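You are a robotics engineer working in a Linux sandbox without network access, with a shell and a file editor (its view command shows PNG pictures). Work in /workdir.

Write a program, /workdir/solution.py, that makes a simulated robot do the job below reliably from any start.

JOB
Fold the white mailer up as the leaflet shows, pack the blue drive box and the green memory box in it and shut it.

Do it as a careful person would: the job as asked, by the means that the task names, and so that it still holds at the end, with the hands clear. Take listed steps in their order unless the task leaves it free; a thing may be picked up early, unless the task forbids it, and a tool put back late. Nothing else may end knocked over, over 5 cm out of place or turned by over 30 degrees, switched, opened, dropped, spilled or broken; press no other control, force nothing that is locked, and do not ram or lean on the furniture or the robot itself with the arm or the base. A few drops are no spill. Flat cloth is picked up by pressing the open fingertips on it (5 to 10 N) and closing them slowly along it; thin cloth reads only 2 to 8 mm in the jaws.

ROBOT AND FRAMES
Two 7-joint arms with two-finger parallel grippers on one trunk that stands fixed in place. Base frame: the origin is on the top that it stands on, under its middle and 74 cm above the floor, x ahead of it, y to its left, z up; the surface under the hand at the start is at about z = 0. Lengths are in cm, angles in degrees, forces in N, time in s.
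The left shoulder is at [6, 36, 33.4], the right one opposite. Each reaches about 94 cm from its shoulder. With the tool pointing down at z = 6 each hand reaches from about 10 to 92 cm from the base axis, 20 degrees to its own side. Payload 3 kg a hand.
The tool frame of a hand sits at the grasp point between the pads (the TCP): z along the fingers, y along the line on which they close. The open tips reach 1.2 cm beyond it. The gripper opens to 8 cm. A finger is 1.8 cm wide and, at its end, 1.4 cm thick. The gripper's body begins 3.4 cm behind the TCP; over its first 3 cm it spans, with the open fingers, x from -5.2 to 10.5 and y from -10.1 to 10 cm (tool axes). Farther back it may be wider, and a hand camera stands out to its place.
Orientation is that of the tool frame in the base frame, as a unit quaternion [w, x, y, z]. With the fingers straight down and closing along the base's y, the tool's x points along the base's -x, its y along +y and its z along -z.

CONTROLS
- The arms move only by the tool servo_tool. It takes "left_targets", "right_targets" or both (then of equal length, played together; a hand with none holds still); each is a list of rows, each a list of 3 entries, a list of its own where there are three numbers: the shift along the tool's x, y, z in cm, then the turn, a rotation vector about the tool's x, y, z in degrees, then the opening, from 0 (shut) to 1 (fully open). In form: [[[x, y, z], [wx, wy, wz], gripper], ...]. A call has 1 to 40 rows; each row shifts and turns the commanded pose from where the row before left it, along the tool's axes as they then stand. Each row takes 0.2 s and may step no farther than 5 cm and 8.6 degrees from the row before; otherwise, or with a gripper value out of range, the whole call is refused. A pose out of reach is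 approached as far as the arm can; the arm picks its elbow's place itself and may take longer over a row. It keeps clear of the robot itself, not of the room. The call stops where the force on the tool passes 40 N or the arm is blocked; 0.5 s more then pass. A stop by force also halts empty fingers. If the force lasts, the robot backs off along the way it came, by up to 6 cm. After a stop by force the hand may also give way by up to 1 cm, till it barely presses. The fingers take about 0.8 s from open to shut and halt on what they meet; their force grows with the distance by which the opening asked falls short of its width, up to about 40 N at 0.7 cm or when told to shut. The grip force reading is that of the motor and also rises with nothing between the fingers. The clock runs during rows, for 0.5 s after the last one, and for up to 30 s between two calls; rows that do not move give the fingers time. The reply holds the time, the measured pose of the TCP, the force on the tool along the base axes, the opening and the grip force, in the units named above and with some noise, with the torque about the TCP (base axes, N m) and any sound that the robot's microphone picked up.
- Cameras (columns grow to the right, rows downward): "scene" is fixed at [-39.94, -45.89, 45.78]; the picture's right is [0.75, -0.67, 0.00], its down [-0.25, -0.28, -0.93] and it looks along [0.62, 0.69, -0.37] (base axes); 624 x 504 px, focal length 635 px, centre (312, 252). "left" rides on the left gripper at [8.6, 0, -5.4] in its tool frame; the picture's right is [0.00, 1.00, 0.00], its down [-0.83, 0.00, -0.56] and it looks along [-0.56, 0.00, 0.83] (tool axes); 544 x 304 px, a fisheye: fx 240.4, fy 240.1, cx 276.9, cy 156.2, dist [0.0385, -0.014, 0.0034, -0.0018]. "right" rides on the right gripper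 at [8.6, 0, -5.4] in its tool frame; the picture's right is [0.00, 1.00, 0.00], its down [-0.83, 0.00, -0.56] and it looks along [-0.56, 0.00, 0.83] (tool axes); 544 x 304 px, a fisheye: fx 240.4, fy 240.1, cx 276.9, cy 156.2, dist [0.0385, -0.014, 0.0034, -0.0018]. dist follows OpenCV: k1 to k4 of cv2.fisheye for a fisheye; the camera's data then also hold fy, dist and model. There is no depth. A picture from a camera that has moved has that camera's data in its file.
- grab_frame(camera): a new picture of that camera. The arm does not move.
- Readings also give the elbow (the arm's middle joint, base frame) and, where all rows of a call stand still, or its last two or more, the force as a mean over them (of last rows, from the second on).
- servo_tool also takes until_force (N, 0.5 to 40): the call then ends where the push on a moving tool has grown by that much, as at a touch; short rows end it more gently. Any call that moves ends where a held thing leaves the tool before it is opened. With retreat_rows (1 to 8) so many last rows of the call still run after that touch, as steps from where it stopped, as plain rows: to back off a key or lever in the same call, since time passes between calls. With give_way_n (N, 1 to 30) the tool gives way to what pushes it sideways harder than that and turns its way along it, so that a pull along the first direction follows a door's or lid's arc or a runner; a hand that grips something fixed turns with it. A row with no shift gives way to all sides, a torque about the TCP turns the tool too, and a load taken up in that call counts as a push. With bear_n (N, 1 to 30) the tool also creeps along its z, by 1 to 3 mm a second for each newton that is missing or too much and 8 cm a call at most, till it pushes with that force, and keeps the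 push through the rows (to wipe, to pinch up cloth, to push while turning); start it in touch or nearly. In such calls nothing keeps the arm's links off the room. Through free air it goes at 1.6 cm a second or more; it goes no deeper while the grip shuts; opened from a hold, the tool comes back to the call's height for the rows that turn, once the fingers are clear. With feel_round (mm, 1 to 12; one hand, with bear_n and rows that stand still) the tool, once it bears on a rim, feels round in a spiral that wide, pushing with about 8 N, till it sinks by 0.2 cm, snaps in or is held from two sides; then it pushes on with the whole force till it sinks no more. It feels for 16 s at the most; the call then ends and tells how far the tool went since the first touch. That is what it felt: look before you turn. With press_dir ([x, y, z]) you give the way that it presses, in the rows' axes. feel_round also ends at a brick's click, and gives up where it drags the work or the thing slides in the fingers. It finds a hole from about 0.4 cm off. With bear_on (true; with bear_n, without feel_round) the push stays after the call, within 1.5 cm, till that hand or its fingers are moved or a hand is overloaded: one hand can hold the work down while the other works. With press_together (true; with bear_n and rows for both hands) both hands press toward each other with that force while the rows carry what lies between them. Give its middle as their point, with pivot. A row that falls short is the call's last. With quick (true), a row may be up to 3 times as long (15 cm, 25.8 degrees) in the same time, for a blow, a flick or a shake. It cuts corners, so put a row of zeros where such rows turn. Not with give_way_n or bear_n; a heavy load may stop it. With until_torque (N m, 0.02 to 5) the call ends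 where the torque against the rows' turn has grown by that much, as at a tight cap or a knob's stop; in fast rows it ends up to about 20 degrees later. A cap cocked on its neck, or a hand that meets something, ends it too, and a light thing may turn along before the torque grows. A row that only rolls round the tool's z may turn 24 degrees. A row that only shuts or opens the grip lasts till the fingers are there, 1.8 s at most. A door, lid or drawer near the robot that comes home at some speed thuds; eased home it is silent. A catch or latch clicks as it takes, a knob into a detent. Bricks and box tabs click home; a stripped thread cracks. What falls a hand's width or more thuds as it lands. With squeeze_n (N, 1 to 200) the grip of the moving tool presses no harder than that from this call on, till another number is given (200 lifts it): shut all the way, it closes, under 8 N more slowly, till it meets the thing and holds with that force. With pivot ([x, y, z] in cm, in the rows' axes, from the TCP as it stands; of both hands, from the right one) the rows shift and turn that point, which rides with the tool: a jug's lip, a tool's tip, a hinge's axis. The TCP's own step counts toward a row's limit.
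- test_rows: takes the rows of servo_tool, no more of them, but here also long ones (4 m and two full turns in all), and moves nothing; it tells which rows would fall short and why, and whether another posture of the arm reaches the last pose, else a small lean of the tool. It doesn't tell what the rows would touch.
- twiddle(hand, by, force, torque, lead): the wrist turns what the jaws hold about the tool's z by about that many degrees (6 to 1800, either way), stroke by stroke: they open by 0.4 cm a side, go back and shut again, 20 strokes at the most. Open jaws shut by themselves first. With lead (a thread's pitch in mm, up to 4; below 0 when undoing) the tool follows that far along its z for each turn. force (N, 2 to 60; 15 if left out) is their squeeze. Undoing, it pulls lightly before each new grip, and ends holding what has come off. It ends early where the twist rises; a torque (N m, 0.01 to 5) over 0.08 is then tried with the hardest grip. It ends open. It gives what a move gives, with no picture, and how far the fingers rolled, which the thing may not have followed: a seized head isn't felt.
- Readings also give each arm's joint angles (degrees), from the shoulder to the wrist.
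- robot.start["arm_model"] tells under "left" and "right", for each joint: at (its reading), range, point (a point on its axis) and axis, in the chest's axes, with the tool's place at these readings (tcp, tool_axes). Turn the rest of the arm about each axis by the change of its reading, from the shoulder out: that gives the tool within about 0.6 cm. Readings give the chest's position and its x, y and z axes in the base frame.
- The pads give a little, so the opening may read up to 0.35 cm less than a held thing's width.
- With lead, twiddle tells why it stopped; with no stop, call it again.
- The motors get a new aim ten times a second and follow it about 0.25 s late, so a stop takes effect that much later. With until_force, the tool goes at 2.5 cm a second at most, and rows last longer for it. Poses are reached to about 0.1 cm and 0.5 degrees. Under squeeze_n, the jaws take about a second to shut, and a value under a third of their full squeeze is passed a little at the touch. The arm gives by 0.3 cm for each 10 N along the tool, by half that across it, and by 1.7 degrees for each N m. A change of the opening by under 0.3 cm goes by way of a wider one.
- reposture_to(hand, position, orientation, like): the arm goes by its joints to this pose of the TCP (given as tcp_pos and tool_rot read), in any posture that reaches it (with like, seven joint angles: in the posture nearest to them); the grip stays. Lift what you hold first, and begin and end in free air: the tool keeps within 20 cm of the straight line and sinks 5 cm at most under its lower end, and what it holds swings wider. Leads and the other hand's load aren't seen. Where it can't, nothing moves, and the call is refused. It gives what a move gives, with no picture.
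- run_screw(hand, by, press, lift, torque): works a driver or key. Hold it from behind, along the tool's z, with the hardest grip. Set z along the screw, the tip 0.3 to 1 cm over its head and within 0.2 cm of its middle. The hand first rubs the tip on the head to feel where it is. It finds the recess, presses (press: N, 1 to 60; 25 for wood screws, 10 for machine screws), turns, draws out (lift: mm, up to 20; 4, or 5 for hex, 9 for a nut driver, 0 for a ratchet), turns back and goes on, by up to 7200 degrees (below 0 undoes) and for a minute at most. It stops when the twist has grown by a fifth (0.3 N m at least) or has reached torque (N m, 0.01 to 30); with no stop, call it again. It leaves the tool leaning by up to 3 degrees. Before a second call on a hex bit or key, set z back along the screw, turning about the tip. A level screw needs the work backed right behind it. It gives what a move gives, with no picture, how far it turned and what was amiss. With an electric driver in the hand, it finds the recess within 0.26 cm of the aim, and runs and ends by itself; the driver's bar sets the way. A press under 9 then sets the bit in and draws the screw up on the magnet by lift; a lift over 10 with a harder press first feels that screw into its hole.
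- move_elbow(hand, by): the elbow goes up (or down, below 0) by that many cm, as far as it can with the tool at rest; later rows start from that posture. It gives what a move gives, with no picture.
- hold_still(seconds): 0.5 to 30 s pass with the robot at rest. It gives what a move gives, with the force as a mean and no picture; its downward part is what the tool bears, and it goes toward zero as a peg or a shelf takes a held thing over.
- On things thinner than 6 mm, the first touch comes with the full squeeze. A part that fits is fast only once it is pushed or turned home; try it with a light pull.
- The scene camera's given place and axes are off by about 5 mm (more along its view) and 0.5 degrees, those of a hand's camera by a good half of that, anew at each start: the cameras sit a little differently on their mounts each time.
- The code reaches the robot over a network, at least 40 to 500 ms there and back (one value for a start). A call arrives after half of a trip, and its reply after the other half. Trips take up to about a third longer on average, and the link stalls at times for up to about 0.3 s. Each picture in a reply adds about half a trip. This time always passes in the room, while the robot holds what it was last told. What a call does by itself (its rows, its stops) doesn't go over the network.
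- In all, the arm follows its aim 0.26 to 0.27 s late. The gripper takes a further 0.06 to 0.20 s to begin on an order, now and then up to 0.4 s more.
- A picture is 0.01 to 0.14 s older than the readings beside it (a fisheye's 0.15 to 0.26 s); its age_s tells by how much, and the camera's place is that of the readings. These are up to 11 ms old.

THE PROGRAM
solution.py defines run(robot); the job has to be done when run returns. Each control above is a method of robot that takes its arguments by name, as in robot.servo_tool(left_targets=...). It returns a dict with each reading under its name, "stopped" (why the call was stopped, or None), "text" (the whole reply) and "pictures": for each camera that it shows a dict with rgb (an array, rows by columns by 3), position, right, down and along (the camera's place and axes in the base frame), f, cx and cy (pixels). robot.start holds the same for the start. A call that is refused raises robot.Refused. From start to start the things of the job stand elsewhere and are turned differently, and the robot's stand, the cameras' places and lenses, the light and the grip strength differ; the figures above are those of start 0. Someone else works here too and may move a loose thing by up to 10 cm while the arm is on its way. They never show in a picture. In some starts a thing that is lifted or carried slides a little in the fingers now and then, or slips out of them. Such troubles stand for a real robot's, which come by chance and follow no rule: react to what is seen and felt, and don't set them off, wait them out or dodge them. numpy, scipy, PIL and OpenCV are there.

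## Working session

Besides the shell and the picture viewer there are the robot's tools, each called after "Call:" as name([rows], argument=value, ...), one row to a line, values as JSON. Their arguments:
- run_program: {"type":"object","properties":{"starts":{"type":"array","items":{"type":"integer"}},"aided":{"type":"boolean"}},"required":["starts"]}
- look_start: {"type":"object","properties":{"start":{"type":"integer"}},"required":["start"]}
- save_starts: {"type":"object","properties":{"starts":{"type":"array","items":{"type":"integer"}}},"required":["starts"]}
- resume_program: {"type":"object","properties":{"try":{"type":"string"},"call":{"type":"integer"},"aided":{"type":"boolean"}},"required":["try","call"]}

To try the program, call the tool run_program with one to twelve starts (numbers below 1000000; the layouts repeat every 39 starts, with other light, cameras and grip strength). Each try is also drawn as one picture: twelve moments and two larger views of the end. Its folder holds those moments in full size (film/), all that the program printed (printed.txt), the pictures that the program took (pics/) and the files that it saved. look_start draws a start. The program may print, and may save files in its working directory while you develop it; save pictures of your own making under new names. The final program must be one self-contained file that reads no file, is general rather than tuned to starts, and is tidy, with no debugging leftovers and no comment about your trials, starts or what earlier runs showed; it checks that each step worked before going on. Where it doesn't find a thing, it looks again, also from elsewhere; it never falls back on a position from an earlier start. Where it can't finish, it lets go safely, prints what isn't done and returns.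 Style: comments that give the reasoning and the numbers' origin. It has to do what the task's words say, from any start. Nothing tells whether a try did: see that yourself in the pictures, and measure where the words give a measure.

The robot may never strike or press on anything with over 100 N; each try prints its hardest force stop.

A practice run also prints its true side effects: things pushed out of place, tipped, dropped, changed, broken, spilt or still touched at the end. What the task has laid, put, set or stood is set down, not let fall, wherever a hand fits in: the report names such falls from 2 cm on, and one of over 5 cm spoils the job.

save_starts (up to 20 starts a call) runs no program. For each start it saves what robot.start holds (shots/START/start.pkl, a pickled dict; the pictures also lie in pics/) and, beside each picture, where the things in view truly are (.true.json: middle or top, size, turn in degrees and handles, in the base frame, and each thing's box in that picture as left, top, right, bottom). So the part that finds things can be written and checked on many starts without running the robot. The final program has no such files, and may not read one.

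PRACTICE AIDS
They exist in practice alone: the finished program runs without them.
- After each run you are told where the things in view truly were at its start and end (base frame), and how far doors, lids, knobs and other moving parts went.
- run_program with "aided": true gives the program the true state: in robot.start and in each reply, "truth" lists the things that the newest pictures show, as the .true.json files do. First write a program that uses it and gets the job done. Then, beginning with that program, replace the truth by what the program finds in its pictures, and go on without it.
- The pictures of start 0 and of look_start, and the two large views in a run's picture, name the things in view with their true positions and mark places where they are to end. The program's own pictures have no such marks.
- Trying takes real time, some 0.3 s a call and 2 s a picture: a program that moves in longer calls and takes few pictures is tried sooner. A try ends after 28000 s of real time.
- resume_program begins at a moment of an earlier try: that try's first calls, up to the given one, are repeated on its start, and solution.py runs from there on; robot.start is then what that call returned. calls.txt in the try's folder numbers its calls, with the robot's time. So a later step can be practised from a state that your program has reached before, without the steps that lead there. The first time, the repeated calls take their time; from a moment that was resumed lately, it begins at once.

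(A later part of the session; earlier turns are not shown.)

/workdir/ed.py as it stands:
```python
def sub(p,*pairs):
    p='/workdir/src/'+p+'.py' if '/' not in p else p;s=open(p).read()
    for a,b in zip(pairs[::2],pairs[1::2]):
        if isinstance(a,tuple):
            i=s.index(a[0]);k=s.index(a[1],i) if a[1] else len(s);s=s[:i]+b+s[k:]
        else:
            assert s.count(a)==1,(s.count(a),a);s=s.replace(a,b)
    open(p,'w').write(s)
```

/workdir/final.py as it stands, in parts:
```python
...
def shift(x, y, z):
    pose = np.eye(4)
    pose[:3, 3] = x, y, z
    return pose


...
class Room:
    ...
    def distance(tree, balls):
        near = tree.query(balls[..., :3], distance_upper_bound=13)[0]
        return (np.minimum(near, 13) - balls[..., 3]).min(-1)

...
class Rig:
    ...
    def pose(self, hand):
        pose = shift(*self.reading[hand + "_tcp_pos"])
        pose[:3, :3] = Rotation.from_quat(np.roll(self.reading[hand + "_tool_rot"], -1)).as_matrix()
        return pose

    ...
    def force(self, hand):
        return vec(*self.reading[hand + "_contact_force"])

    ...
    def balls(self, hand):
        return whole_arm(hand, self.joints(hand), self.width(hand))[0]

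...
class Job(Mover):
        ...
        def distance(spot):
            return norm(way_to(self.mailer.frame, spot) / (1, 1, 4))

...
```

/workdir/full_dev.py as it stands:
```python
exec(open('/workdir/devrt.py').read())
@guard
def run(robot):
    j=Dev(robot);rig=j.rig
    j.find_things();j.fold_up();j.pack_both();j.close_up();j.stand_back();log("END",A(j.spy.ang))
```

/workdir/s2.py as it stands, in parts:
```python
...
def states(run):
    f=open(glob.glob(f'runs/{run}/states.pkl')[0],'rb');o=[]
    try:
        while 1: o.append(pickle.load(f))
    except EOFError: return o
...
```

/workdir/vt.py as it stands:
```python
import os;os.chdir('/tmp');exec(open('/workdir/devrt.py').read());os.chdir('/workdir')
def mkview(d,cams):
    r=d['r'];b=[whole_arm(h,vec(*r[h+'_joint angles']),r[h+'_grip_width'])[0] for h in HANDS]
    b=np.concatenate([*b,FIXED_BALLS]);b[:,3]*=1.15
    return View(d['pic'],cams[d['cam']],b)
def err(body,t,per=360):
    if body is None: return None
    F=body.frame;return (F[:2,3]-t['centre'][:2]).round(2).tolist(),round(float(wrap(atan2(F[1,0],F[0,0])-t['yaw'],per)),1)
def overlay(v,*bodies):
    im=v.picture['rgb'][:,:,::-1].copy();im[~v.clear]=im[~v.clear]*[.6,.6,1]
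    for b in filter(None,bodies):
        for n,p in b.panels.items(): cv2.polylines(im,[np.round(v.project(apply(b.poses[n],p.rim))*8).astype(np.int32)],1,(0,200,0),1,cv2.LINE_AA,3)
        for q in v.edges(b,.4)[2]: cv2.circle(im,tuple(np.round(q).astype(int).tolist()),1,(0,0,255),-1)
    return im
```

```bash
cd /workdir && cat src/b_arm.py src/d_plan.py; cat > t2.py <<'E'
from s2 import *
for run in ('105_start1007','103_start32'):
  R=Rig.__new__(Rig)
  for r in states(run):
    if 18<=r['n']<=42:
        R.reading=r;p=R.pose('left')
        if p[2,3]<12: print(r['n'],(p@shift(0,0,TIP))[:3,3],'x',p[:3,0].round(2),'y',p[:3,1].round(2),'z',p[:3,2].round(2),R.force('left'),r['left_wrist_torque'])
E
python3 t2.py
```

```text
# ---------------------------------------------------------------- the arms
# Link lengths and joint ranges are those of robot.start["arm_model"].  The left arm's
# readings mirror the right arm's, so one chain serves both.

SHOULDER = vec(6, -36, 33.4)
UPPER_ARM, FOREARM, ELBOW_OFFSET, WRIST_OFFSET, HAND_LENGTH = 31.6, 38.4, 8.25, 8.8, 20.7
JOINT_LOW = vec(-164, -99, -164, 6, -164, -33, -209)
JOINT_HIGH = vec(164, 99, 164, 174, 164, 179, 119)
MIRROR = {"left": vec(1, -1, 1), "right": vec(1, 1, 1)}


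def swung(v, axis, angle):
    """v, at right angles to the axis, turned about it."""
    return v * cos(angle)[..., None] + np.cross(axis, v) * sin(angle)[..., None]


def angle_about(axis, a, b):
    return atan2(dot(np.cross(a, b), axis), dot(a, b))


def chain(hand, joints):
    """For postures (n, 7): the tool's poses, a point on each joint's axis, and the axes."""
    q = np.atleast_2d(joints).T
    axes = [np.tile(vec(0, 1, 0), (q.shape[1], 1)), np.tile(vec(0, 0, 1), (q.shape[1], 1))]
    # Each axis is the last but one, turned about the last; joint 6 counts the same way as 4.
    for angle in q:
        axes.append(swung(axes[-2], axes[-1], angle))
    tool_y, axes = axes[-1], np.stack(axes[1:-1], 1)
    z3, z4, z5, z6, z7 = axes[:, 2], axes[:, 3], axes[:, 4], axes[:, 5], axes[:, 6]
    shoulder = SHOULDER + 0 * z3
    elbow = shoulder + UPPER_ARM * z3 + ELBOW_OFFSET * np.cross(z4, z3)
    wrist = elbow + FOREARM * z5 - ELBOW_OFFSET * np.cross(z4, z5)
    flange = wrist + WRIST_OFFSET * np.cross(z7, z6)
    mirror = MIRROR[hand]
    poses = np.tile(np.eye(4), (len(z3), 1, 1))
    columns = np.cross(tool_y, z7), tool_y * mirror[1], z7, flange + HAND_LENGTH * z7
    poses[:, :3] = np.stack(columns, -1) * mirror[:, None]
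    points = np.stack([shoulder, shoulder, shoulder, elbow, wrist, wrist, flange], 1)
    return poses, points * mirror, axes * mirror


def postures(hand, pose, spacing=4):
    """All postures within the joints' ranges that give this pose, sampled along joint 7."""
    mirror = MIRROR[hand]
    x, y, z, tcp = pose[:3].T * mirror
    y = y * mirror[1]
    q7 = np.repeat(np.arange(JOINT_LOW[6], JOINT_HIGH[6], spacing), 4)
    wrist_branch = np.resize([1, 1, -1, -1], len(q7))
    shoulder_branch = np.resize([1, -1], len(q7))
    offset = np.outer(sin(q7), y) - np.outer(cos(q7), x)
    z6 = np.outer(sin(q7), x) + np.outer(cos(q7), y)
    reach = tcp - HAND_LENGTH * z - WRIST_OFFSET * offset - SHOULDER
    span, toward = norm(reach), unit(reach)
    # The triangle shoulder, elbow, wrist fixes joint 4 and the forearm's angle to its base line.
    upper, fore = np.hypot(UPPER_ARM, ELBOW_OFFSET), np.hypot(FOREARM, ELBOW_OFFSET)
    q4 = (180 + atan2(ELBOW_OFFSET, UPPER_ARM) + atan2(ELBOW_OFFSET, FOREARM)
          - acos((upper ** 2 + fore ** 2 - span ** 2) / (2 * upper * fore)))
    slant = acos((fore ** 2 + span ** 2 - upper ** 2) / (2 * fore * span))
    slant += atan2(ELBOW_OFFSET, FOREARM)
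    ratio = cos(slant) / np.hypot(toward @ z, dot(toward, offset))
    q6 = wrap(atan2(dot(toward, offset), toward @ z) + wrist_branch * acos(ratio))
    z5 = np.outer(cos(q6), z) + sin(q6)[:, None] * offset
    z4 = unit(np.cross(toward, z5))
    z3 = swung(z5, z4, -q4)
    q1 = atan2(z3[:, 1] * shoulder_branch, z3[:, 0] * shoulder_branch)
    z2 = np.stack([-sin(q1), cos(q1), 0 * q1], 1)
    q = np.stack([q1, shoulder_branch * acos(z3[:, 2]), angle_about(z3, z2, z4), q4,
                  angle_about(z5, z4, z6), q6, q7], 1)
    return q[(np.abs(ratio) < 1) & np.all((q > JOINT_LOW) & (q < JOINT_HIGH), 1)]


def follow(hand, joints, poses):
    """How postures (n, 7) go along tool poses with the least joint motion, as the servo does."""
    q, track = np.array(joints, float), []
    for pose in poses:
        for _ in range(2):
            now, points, axes = chain(hand, q)
            axes = axes * MIRROR[hand][1]
            twist = np.cross(now[:, :3, :3], pose[:3, :3], axisa=1, axisb=0).sum(1) / 2
            error = np.concatenate([(pose[:3, 3] - now[:, :3, 3]) / 20, twist], 1)
            jacobian = np.concatenate([np.cross(axes, now[:, None, :3, 3] - points) / 20, axes], 2)
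            gram = jacobian.transpose(0, 2, 1) @ jacobian + 1e-4 * np.eye(6)
            q = q + np.degrees(jacobian @ np.linalg.solve(gram, error[..., None]))[..., 0]
        track.append(q)
    return np.stack(track, 1)


# ---------------------------------------------------------------- keeping clear
# The robot is modelled by balls (x, y, z, radius).  Sizes come from the stated size of the
# gripper and from pictures of the links.

HAND_BALLS = np.array(
    [(0, y, z, r) for y in np.linspace(-7.8, 7.8, 7) for z, r in ((-5.6, 2.4), (-8.5, 2.9))]
    + [(0, 6.3, -12.5, 2.7), (0, -6.3, -12.5, 2.7), (0, 0, -12.7, 4.5), (0, 0, -16.7, 4.5),
       (0, 0, -20.7, 4.6), (0, 0, -24.3, 4.6), (-3.5, 0, -6, 2.2), (6, 0, -8, 1.2),
       (9.1, 0, -6.4, 2.1)])
POST_BALLS = np.array(
    [(0, 0, 1.5, 5.3), (0, 0, 6, 3.6)] + [(x, 0, 9.5, 2.3) for x in (-8, -4, 0, 2.7, 5.3)]
    + [(-0.18 * (z - 9), 0, z, 2.3) for z in range(12, 80, 4)])
PEDESTAL = np.array([(6, -36, z, 10.3 if z < 20 else 6) for z in (2, 7.5, 13, 23, 28, 33.4)])
FIXED_BALLS = np.concatenate([POST_BALLS, PEDESTAL, PEDESTAL * vec(1, -1, 1, 1)])

RANDOM = np.random.default_rng(0)


def hand_balls(poses, opening=None, load=()):
    """Balls of the hand at poses (n, 4, 4); with an opening, those of the fingers too."""
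    balls = [*HAND_BALLS, *load]
    if opening is not None:
        for s in (1, -1):
            balls += [(0, s * (opening / 2 + 0.67), 0.3, 1), (0, s * (opening / 2 + 1.5), -2, 1.3)]
    balls = np.array(balls)
    centres = balls[:, :3] @ poses[:, :3, :3].transpose(0, 2, 1) + poses[:, None, :3, 3]
    return np.concatenate([centres, 0 * centres[..., :1] + balls[:, 3:]], -1)


def arm_balls(hand, joints):
    """Tool poses, balls from shoulder to elbow, and balls from there to the wrist."""
    poses, points, axes = chain(hand, joints)
    shoulder, elbow, wrist, flange = (points[:, k] for k in (0, 3, 4, 6))
    z2, z3, z4, z5 = (axes[:, k] for k in (1, 2, 3, 4))
    bulge = axes[:, 5]  # either forearm passes its wrist on the inner side
    upper = ([(shoulder + d * z2, 5.6) for d in (-7.5, 7.5)]
             + [(shoulder + d * z3, 5.9) for d in (7, 13, 19, 25)]
             + [(elbow + d * z4, 5.5) for d in (-6, 0, 6)]
             + [(wrist - d * z5, 5.6) for d in (31, 23)])
    lower = [(wrist - d * z5 + b * bulge, r) for d, b, r in (
        (18, 5.2, 4.2), (13.5, 8, 3.2), (9, 8.8, 3.2), (5, 9.5, 3.4), (0, 8.2, 5), (0, 3.5, 5),
        (0, -0.5, 5))] + [((wrist + flange) / 2, 4.7)]
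    return poses, *(np.stack([np.insert(centre, 3, radius, 1) for centre, radius in part], 1)
                    for part in (upper, lower))


def gap(balls, others):
    """Least distance from each set of balls (n, k, 4) to the balls `others` (.., m, 4)."""
    a, b = balls[..., :3], others[..., :3]
    square = dot(a, a)[..., None] + dot(b, b)[..., None, :] - 2 * a @ np.swapaxes(b, -1, -2)
    return (np.sqrt(np.abs(square)) - balls[..., 3:] - others[..., None, :, 3]).min((-1, -2))


def whole_arm(hand, joints, opening=0):
    poses, upper, lower = arm_balls(hand, joints)
    return np.concatenate([upper, lower, hand_balls(poses, opening)], 1)


class Room:
    """What an arm has to keep clear of: fixed things, the work and the other arm."""

    def __init__(self, fixed, work, other_arm):
        self.fixed, self.work, self.other_arm = fixed, cKDTree(work), other_arm.reshape(-1, 4)

    @staticmethod
    def distance(tree, balls):
        near = tree.query(balls[..., :3], distance_upper_bound=13)[0]
        return (np.minimum(near, 13) - balls[..., 3]).min(-1)

    def clearance(self, hand, joints, opening=None):
        """Free space round postures (n, 7).  Without an opening the hand is at work: its
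        distance to the table and the card is then set by the stroke, and not judged here."""
        poses, upper, lower = arm_balls(hand, joints)
        moving = np.concatenate([lower, hand_balls(poses, opening)], 1)
        whole = np.concatenate([upper, moving], 1)
        off_work = whole if opening is not None else np.concatenate([upper, lower], 1)
        # The robot refuses to bring a forearm nearer than 2.5 cm to its shoulder, or an upper arm
        # to the post.  Beyond x = -28 and 64 there may be the wall at which the table stands.
        return np.min([3 * (gap(moving, upper[:, :4]) - 2.7),
                       gap(moving, FIXED_BALLS), gap(upper, POST_BALLS) - 2.5,
                       gap(whole, self.other_arm),
                       self.distance(self.fixed, whole) / (1 if opening is None else 2.5),
                       self.distance(self.work, off_work),
                       (off_work[..., 2] - off_work[..., 3]).min(1),
                       (46 - np.abs(whole[..., 0] - 18) - whole[..., 3]).min(1)], 0)

    def round_hand(self, poses, opening, load=()):
        """Free space round a hand that is to touch nothing at these poses, and round its load."""
        balls = hand_balls(np.array(poses), opening, load)
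        return np.min([gap(balls, FIXED_BALLS), self.distance(self.fixed, balls),
                       self.distance(self.work, balls)])


def joint_room(joints):
    """Distance to the joints' ends, weighed like cm of clearance."""
    room = np.minimum(joints - JOINT_LOW, JOINT_HIGH - joints) / vec(8, 5, 8, 2, 8, 4, 6)
    return room.min(-1)


def rated_tracks(hand, room, poses, shunned):
    """Ways for the arm to go along the poses, best first, with their ratings.  Those that begin
    near a shunned posture are marked down."""
    path = [poses[0]]
    for pose in poses[1:]:
        move, rotation = step_between(path[-1], pose)
        if norm(move) > 1 or norm(rotation) > 4:
            path += line(path[-1], pose, 2.5, 10)
    starts = postures(hand, poses[0], 6)
    if len(starts):
        starts = starts[room.clearance(hand, starts) > -1]
    if not len(starts):
        return np.zeros((0, len(path), 7)), np.zeros(0)
    tracks = follow(hand, starts, path)
    # Large joint steps mark a pass close to a singular posture, where the servo may flip.
    jerk = np.abs(np.diff(tracks, axis=1, prepend=tracks[:, :1])).max((1, 2))
    ease = np.minimum(joint_room(tracks).min(1), (50 - jerk) / 8)
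    keep = np.argsort(-ease)[:np.clip(np.sum(ease > 0), 1, 40)]
    tracks, ease = tracks[keep], ease[keep]
    clear = room.clearance(hand, tracks.reshape(-1, 7)).reshape(len(tracks), -1).min(1)
    # Beyond 3 cm more room is worth nothing; then the plainest posture wins.
    oddness = np.abs(tracks[..., [2, 4]]).mean((1, 2)) / 90
    ratings = np.minimum(np.minimum(ease, clear), 3) - 0.5 * oddness
    for posture in shunned:
        ratings -= np.abs(tracks[:, 0] - posture)[:, :6].max(1) < 12
    order = np.argsort(-ratings)
    return tracks[order], ratings[order]


class Route:
    """A way through free air between two postures, made of straight moves of the joints."""

    def __init__(self, hand, room, start, goal, opening):
        self.hand, self.room, self.opening = hand, room, opening
        self.ends = np.array([start, goal])
        self.room_at_ends = room.clearance(hand, self.ends, opening)

    def are_free(self, joints, margin):
        # The ends may lie close to the work, so the margin asked grows with the way from them.
        way = np.abs(joints[:, None] - self.ends).max(-1)
        needed = np.minimum(margin, (self.room_at_ends - 0.3 + way / 25).min(1))
        return self.room.clearance(self.hand, joints, self.opening) > needed

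    def is_passable(self, a, b, margin):
        joints = np.linspace(a, b, int(np.abs(b - a).max() / 3) + 3)
        tcp = chain(self.hand, joints)[0][:, :3, 3]
        # reposture_to allows a detour of 20 cm and a dip of 5 cm.
        detour = norm(tcp - np.linspace(tcp[0], tcp[-1], len(tcp))).max()
        return (detour < 16 and tcp[:, 2].min() > min(tcp[0, 2], tcp[-1, 2]) - 3.5
                and all(self.are_free(part, margin).all() for part in (joints[2::5], joints)))

    def stations(self, count):
        """Postures to pass through: backed off from either end, and scattered between the ends."""
        stations = [self.ends[0] + RANDOM.random((count, 1)) * (self.ends[1] - self.ends[0])
                    + RANDOM.normal(0, np.linspace(5, 45, count)[:, None], (count, 7))]
        for end, pose in zip(self.ends, chain(self.hand, self.ends)[0]):
            for way in (vec(0, 0, 1), -pose[:3, 2], vec(1, 0, 1), vec(0.5, SIDE[self.hand], 0.5)):
                stations.append(follow(self.hand, [end], [shift(*way * d) @ pose for d in (4, 8, 12)])[0])
        stations = np.concatenate(stations[::-1])
        return stations[joint_room(stations) > 1]

    def search(self, margin, count):
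        """The shortest way over the stations; a leg is checked only when a way needs it."""
        stations = self.stations(3 * count)
        stations = np.concatenate([self.ends, stations[self.are_free(stations, margin)][:count]])
        tcp = chain(self.hand, stations)[0][:, :3, 3]
        lengths = 20 + norm(stations[:, None] - stations) + 4 * norm(tcp[:, None] - tcp)
        passed = set()
        for _ in range(3 * count):
            following = dijkstra(lengths, indices=1, return_predecessors=True)[1]
            legs = [(0, following[0])]
            while legs[-1][1] != 1:
                legs.append((legs[-1][1], following[legs[-1][1]]))
            for a, b in set(legs) - passed:
                if not self.is_passable(stations[a], stations[b], margin):
                    lengths[a, b] = lengths[b, a] = 1e6
                    lengths[[a, b]] += 3  # other legs from there may well be blocked too
                    break
                passed.add((a, b))
            else:
                return [stations[b] for _, b in legs]
        return None


21 [20.6 16.3  7. ] x [ 0.9 -0.1 -0.3] y [-0.3 -0.8 -0.6] z [-0.2  0.6 -0.8] [ 0.4 -0.3  1. ] [-0.01, -0.03, 0.01]
22 [-0.  21.9  6.4] x [ 0.4 -0.6 -0.7] y [-0.9 -0.5 -0.1] z [-0.3  0.7 -0.7] [ 0.3 -0.3 -0.1] [0.01, -0.03, 0.04]
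23 [-0.1 22.   2.4] x [ 0.4 -0.6 -0.7] y [-0.9 -0.5 -0.1] z [-0.3  0.6 -0.7] [-4.   7.3 27.1] [-2.2, -1.07, 0.1]
24 [-0.1 22.   2.5] x [ 0.4 -0.6 -0.7] y [-0.9 -0.5 -0.1] z [-0.3  0.6 -0.7] [-4.1  8.8 22.2] [-1.86, -0.9, -0.06]
25 [-0.1 21.9  2.7] x [ 0.4 -0.6 -0.7] y [-0.9 -0.5 -0.1] z [-0.3  0.6 -0.7] [-2.4  6.1 18.4] [-1.49, -0.72, -0.02]
26 [-0.1 21.9  2.8] x [ 0.4 -0.6 -0.7] y [-0.9 -0.5 -0.1] z [-0.3  0.6 -0.7] [-4.   4.7 15.9] [-1.31, -0.61, -0.02]
27 [-0.1 21.9  2.9] x [ 0.4 -0.6 -0.7] y [-0.9 -0.5 -0.1] z [-0.3  0.7 -0.7] [-3.1  4.5 15.1] [-1.14, -0.56, 0.0]
28 [-0.1 21.9  2.9] x [ 0.4 -0.6 -0.7] y [-0.9 -0.5 -0.1] z [-0.3  0.7 -0.7] [-1.6  3.9 12.1] [-1.05, -0.51, -0.03]
29 [ 6.8 19.9  7. ] x [ 0.4 -0.6 -0.7] y [-0.9 -0.5 -0.1] z [-0.3  0.7 -0.7] [-0.2  0.   0.2] [0.0, 0.0, -0.01]
34 [ 3.1 22.  10.7] x [ 0.5 -0.3 -0.8] y [-0.8 -0.6 -0.2] z [-0.4  0.8 -0.5] [ 0.4 -0.1  0. ] [0.01, -0.06, 0.01]
35 [-0.3 22.3  6.4] x [ 0.4 -0.6 -0.7] y [-0.9 -0.5 -0.1] z [-0.3  0.7 -0.7] [1.4 0.2 0.1] [-0.05, 0.0, 0.0]
36 [-0.4 22.4  3.2] x [ 0.4 -0.6 -0.7] y [-0.9 -0.5 -0.1] z [-0.3  0.7 -0.7] [-0.3  0.2  1.4] [-0.18, -0.06, -0.02]
37 [-0.4 22.4  3.2] x [ 0.4 -0.6 -0.7] y [-0.9 -0.5 -0.1] z [-0.3  0.7 -0.7] [0.1 0.  1. ] [-0.15, -0.09, -0.04]
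38 [-0.4 22.5  2.4] x [ 0.4 -0.6 -0.7] y [-0.9 -0.5 -0.1] z [-0.3  0.6 -0.7] [-2.1  7.9 27.3] [-2.3, -1.08, 0.19]
39 [-0.4 22.4  2.5] x [ 0.4 -0.6 -0.7] y [-0.9 -0.5 -0.1] z [-0.3  0.6 -0.7] [-2.   5.6 21.3] [-1.8, -0.85, 0.12]
40 [-0.3 22.4  2.6] x [ 0.4 -0.6 -0.7] y [-0.9 -0.5 -0.1] z [-0.3  0.6 -0.7] [-1.3  4.  18.1] [-1.44, -0.65, 0.01]
41 [-0.3 22.4  2.7] x [ 0.4 -0.6 -0.7] y [-0.9 -0.5 -0.1] z [-0.3  0.7 -0.7] [-3.   4.4 13.9] [-1.21, -0.55, 0.06]
42 [ 1.3 21.4  2.7] x [ 0.4 -0.6 -0.7] y [-0.9 -0.5 -0.1] z [-0.3  0.6 -0.7] [-0.5  0.7  0.3] [-0.12, -0.03, -0.04]
28 [ 7.2 16.9  8.6] x [-0.5  0.6  0.7] y [ 0.7  0.7 -0. ] z [-0.5  0.5 -0.7] [-0.9  0.4  0.2] [0.0, -0.02, -0.02]
30 [ 7.1 17.1  4.6] x [-0.5  0.6  0.7] y [0.7 0.7 0. ] z [-0.5  0.5 -0.8] [-0.7 -0.8 -0.5] [0.05, 0.02, 0.03]
31 [21.3 19.6  6.3] x [-0.7 -0.3  0.7] y [-0.4  0.9 -0. ] z [-0.6 -0.2 -0.8] [-0.6  1.  -0.3] [0.0, -0.04, 0.01]
32 [31.6 32.8  6.6] x [ 0.1 -0.8  0.7] y [-1.   0.   0.1] z [-0.1 -0.7 -0.8] [-0.2  0.  -1. ] [-0.01, 0.0, 0.01]
33 [27.2 58.1  4.7] x [0.7 0.  0.7] y [ 0. -1. -0.] z [ 0.7  0.  -0.7] [-0.1  0.1 -0.6] [0.02, 0.0, 0.03]
34 [27.1 58.1  9.2] x [0.7 0.  0.7] y [ 0. -1. -0.] z [ 0.7  0.  -0.7] [ 0.4 -0.1  0.2] [0.0, -0.01, 0.0]
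36 [27.9  2.2  9.9] x [-0.8  0.3  0.5] y [-0.1  0.8 -0.6] z [-0.6 -0.6 -0.6] [ 0.2 -0.4  0.3] [-0.02, 0.01, 0.02]
37 [ 15.3 -24.5   6.2] x [ 0.7  0.5 -0.5] y [ 0.5 -0.9 -0.1] z [-0.5 -0.2 -0.9] [ 0.8  0.6 -0.3] [-0.01, 0.01, -0.03]
38 [ 15.4 -24.5   2.1] x [ 0.7  0.5 -0.5] y [ 0.5 -0.9 -0.1] z [-0.5 -0.2 -0.9] [-1.3  3.3  7.7] [-0.07, -0.06, 0.05]
39 [ 31.7 -24.4   6.1] x [ 0.7  0.5 -0.5] y [ 0.5 -0.9 -0.1] z [-0.5 -0.2 -0.9] [-0.7  0.3  0.1] [0.02, 0.03, -0.03]
```

```bash
cd /workdir && cat > t3.py <<'E'
from s2 import *
for d in sorted(glob.glob('runs/10[0-5]_*')):
    try: S=states(os.path.basename(d))
    except Exception as e: continue
    g=[max(r[h+'_grip_force'] for r in S) for h in HANDS]
    print(os.path.basename(d),g,sum(1 for r in S if r['stopped'] and '40 N' in r['stopped']),end=' | ')
E
python3 t3.py
```

```text
100_start12 [32.6, 32.5] 0 | 100_start13 [39.4, 39.1] 9 | 100_start14 [28.6, 28.6] 0 | 100_start15 [31.5, 31.3] 0 | 100_start16 [43.5, 26.9] 3 | 100_start17 [41.7, 26.6] 0 | 100_start18 [26.5, 26.7] 0 | 100_start19 [34.4, 44.1] 0 | 101_start13 [1.1, 30.5] 0 | 102_start20 [24.5, 24.4] 0 | 102_start21 [42.6, 28.4] 0 | 102_start22 [22.0, 21.4] 0 | 102_start23 [37.6, 37.3] 1 | 102_start24 [35.4, 44.8] 1 | 102_start25 [24.9, 24.3] 0 | 102_start27 [34.6, 34.6] 1 | 102_start28 [33.9, 42.7] 1 | 103_start1 [26.5, 26.2] 0 | 103_start21 [41.8, 32.0] 0 | 103_start29 [35.5, 35.6] 1 | 103_start30 [37.7, 37.4] 0 | 103_start31 [22.8, 22.2] 1 | 103_start32 [42.3, 33.1] 0 | 103_start33 [40.5, 40.2] 0 | 103_start34 [25.5, 25.2] 0 | 103_start35 [25.5, 25.1] 1 | 103_start36 [36.6, 36.5] 0 | 103_start37 [31.6, 31.5] 1 | 103_start38 [30.7, 30.4] 0 | 105_start1003 [29.7, 29.5] 0 | 105_start1004 [36.6, 36.4] 8 | 105_start1007 [0.2, 0.2] 30 | 
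```

```bash
cd /workdir && cat > t2.py <<'E'
from ed import sub
sub('d_plan','''        return np.min([gap(balls, FIXED_BALLS), self.distance(self.fixed, balls),
                       self.distance(self.work, balls)])''','''        over_table = (balls[..., 2] - balls[..., 3])[:, :len(HAND_BALLS)].min(1)
        return np.min([gap(balls, FIXED_BALLS), self.distance(self.fixed, balls),
                       self.distance(self.work, balls), over_table])''')
sub('e_rig','''> 37:
            self.most_squeeze = 30 ''','''> 33:
            self.most_squeeze = 27 ''')
E
python3 t2.py; cp full_dev.py solution.py; cat src/a_head.py src/c_card.py | head -200
```

```text
"""Fold the white mailer, pack the blue and the green box in it and shut it.

Lengths are in cm, angles in degrees, forces in N.  A pose is a 4 x 4 matrix.
"""
import re
from itertools import islice, product, takewhile
from typing import NamedTuple

import cv2
import numpy as np
from scipy.sparse.csgraph import dijkstra
from scipy.spatial import cKDTree
from scipy.spatial.transform import Rotation

HANDS = ("left", "right")
SIDE = {"left": 1, "right": -1}  # sign of base y on that arm's side
OTHER = {"left": "right", "right": "left"}


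class Unfinished(Exception):
    """A step failed and its retries are used up."""


# ---------------------------------------------------------------- geometry

def vec(*values):
    return np.array(values, float)


def cos(angle):
    return np.cos(np.radians(angle))


def sin(angle):
    return np.sin(np.radians(angle))


def atan2(y, x):
    return np.degrees(np.arctan2(y, x))


def acos(value):
    return np.degrees(np.arccos(np.clip(value, -1, 1)))


def wrap(angle, period=360):
    return (angle + period / 2) % period - period / 2


def norm(v):
    return np.sqrt(dot(v, v))


def dot(a, b):
    return np.sum(np.multiply(a, b), axis=-1)


def unit(v):
    return v / (norm(v)[..., None] + 1e-12)


def shift(x, y, z):
    pose = np.eye(4)
    pose[:3, 3] = x, y, z
    return pose


def turn(rotation_vector):
    pose = np.eye(4)
    pose[:3, :3] = cv2.Rodrigues(np.radians(vec(*rotation_vector)))[0]
    return pose


def rx(angle):
    return turn((angle, 0, 0))


def ry(angle):
    return turn((0, angle, 0))


def rz(angle):
    return turn((0, 0, angle))


def on_table(x, y, yaw):
    return shift(x, y, 0) @ rz(yaw)


def inverse(pose):
    return np.linalg.inv(pose)


def apply(pose, points):
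    return np.asarray(points, float) @ pose[:3, :3].T + pose[:3, 3]


def step_between(a, b):
    """Shift and rotation vector that lead from pose a to pose b, in a's axes."""
    rotation = Rotation.from_matrix(a[:3, :3].T @ b[:3, :3])
    return (b[:3, 3] - a[:3, 3]) @ a[:3, :3], rotation.as_rotvec(degrees=True)


def line(a, b, stride, swing):
    """Poses after a up to b, at most `stride` cm and `swing` degrees apart."""
    move, rotation = step_between(a, b)
    count = int(np.ceil(max(norm(move) / stride, norm(rotation) / swing, 1)))
    return [a @ shift(*move * k / count) @ turn(rotation * k / count) for k in range(1, count + 1)]


# ---------------------------------------------------------------- the mailer
# Mailer frame: origin under the middle of the bottom, x to the right, y toward the lid.
# The outlines are those of the flat blank, measured on rectified pictures.  Panels at the
# two sides are keyed (name, side), with side +1 for right and -1 for left.

CARD = 0.3  # thickness; the creases lie in its middle


class Panel:
    """A flat convex slab that turns on its parent about a crease."""

    def __init__(self, outline, parent=None, crease=(0, 0), axis=(0, 0, 0), thickness=CARD):
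        self.parent, self.axis, self.half = parent, vec(*axis), thickness / 2
        self.crease = vec(*crease, self.half)
        corners = np.array([(x, y, self.half) for x, y in outline])
        rim = []  # points along the outline, each with its tangent and its outward normal
        for a, b in zip(corners, np.roll(corners, -1, 0)):
            outward = np.cross(unit(b - a), (0, 0, 1))
            outward *= np.sign(outward @ (a - corners.mean(0)))
            rim += [(point, unit(b - a), outward)
                    for point in np.linspace(a, b, int(norm(b - a) / 0.6) + 1, endpoint=False)]
        self.rim, self.tangents, self.outward = np.array(rim).transpose(1, 0, 2)
        grid = np.mgrid[-21:22, -11:28, self.half:self.half + 0.5].reshape(3, -1).T
        inside = np.all(dot(grid[:, None] - self.rim, self.outward) < 0, 1)
        self.points = np.concatenate([self.rim, grid[inside]])


def rectangle(x0, x1, y0, y1):
    return [(x0, y0), (x1, y0), (x1, y1), (x0, y1)]


def blank():
    tuck = [(-7.15, 21.75), (7.15, 21.75), (7.15, 25.3), (5.5, 26.95), (-5.5, 26.95), (-7.15, 25.3)]
    panels = {
        "bottom": Panel(rectangle(-8.83, 8.83, -5.4, 5.4)),
        "front": Panel(rectangle(-8.5, 8.5, -11.22, -5.4), "bottom", (0, -5.4), (-1, 0, 0)),
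        "back": Panel(rectangle(-8.5, 8.5, 5.4, 11.3), "bottom", (0, 5.4), (1, 0, 0)),
        "lid": Panel(rectangle(-7.7, 7.7, 11.3, 21.75), "back", (0, 11.3), (1, 0, 0)),
        "tuck": Panel(tuck, "lid", (0, 21.75), (1, 0, 0)),
    }
    ear = [(8.5, 5.65), (13.35, 5.65), (13.35, 9.35), (10.9, 10.85), (8.5, 10.95)]
    wing = [(7.7, 11.45), (9, 11.8), (10.3, 12.7), (12.55, 15.8), (12.55, 19.1), (7.7, 20.8)]
    for side in (1, -1):
        for name, parent, outline in (
                ("front ear", "front", [(x, -y) for x, y in ear]),
                ("back ear", "back", ear),
                ("wing", "lid", wing),
                ("outer", "bottom", rectangle(8.83, 14.73, -5.45, 5.45)),
                ("top", ("outer", side), rectangle(14.73, 15.4, -5.05, 5.05)),
                ("inner", ("top", side), [(15.4, -5.05), (21, -4.75), (21, 4.75), (15.4, 5.05)])):
            outline = [(side * x, y) for x, y in outline]
            panels[name, side] = Panel(outline, parent, outline[0], (0, -side, 0))
    return panels


BLANK = blank()
BOX_SIZE = {"blue": (10.5, 4.5, 1.6), "green": (8.8, 4.6, 1.6)}
BOXES = {colour: {"box": Panel(rectangle(-a / 2, a / 2, -b / 2, b / 2), thickness=height)}
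         for colour, (a, b, height) in BOX_SIZE.items()}
ON_EDGE = {colour: {"box": Panel(rectangle(-a / 2, a / 2, -b / 2, b / 2), thickness=height)}
           for colour, (a, height, b) in BOX_SIZE.items()}
RIM = 6.2  # height of the folded mailer's walls


class Body:
    """The mailer or a box as it is believed to be: its frame and the angles of its creases."""

    def __init__(self, panels, frame, angles=None):
        self.panels, self.frame = panels, frame
        self.angles = {name: 0.0 for name in panels} | (angles or {})
        self.poses = {None: frame}
        for name, panel in panels.items():
            fold = turn(panel.axis * self.angles[name])
            fold[:3, 3] = panel.crease - fold[:3, :3] @ panel.crease
            self.poses[name] = self.poses[panel.parent] @ fold

    def at(self, frame):
        return Body(self.panels, frame, self.angles)

    def moved(self, x, y, yaw):
        return self.at(self.frame @ on_table(x, y, yaw))

    def folded(self, angles):
        return Body(self.panels, self.frame, self.angles | angles)

    def points(self):
        return np.concatenate([apply(self.poses[name], panel.points)
                               for name, panel in self.panels.items()])
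```

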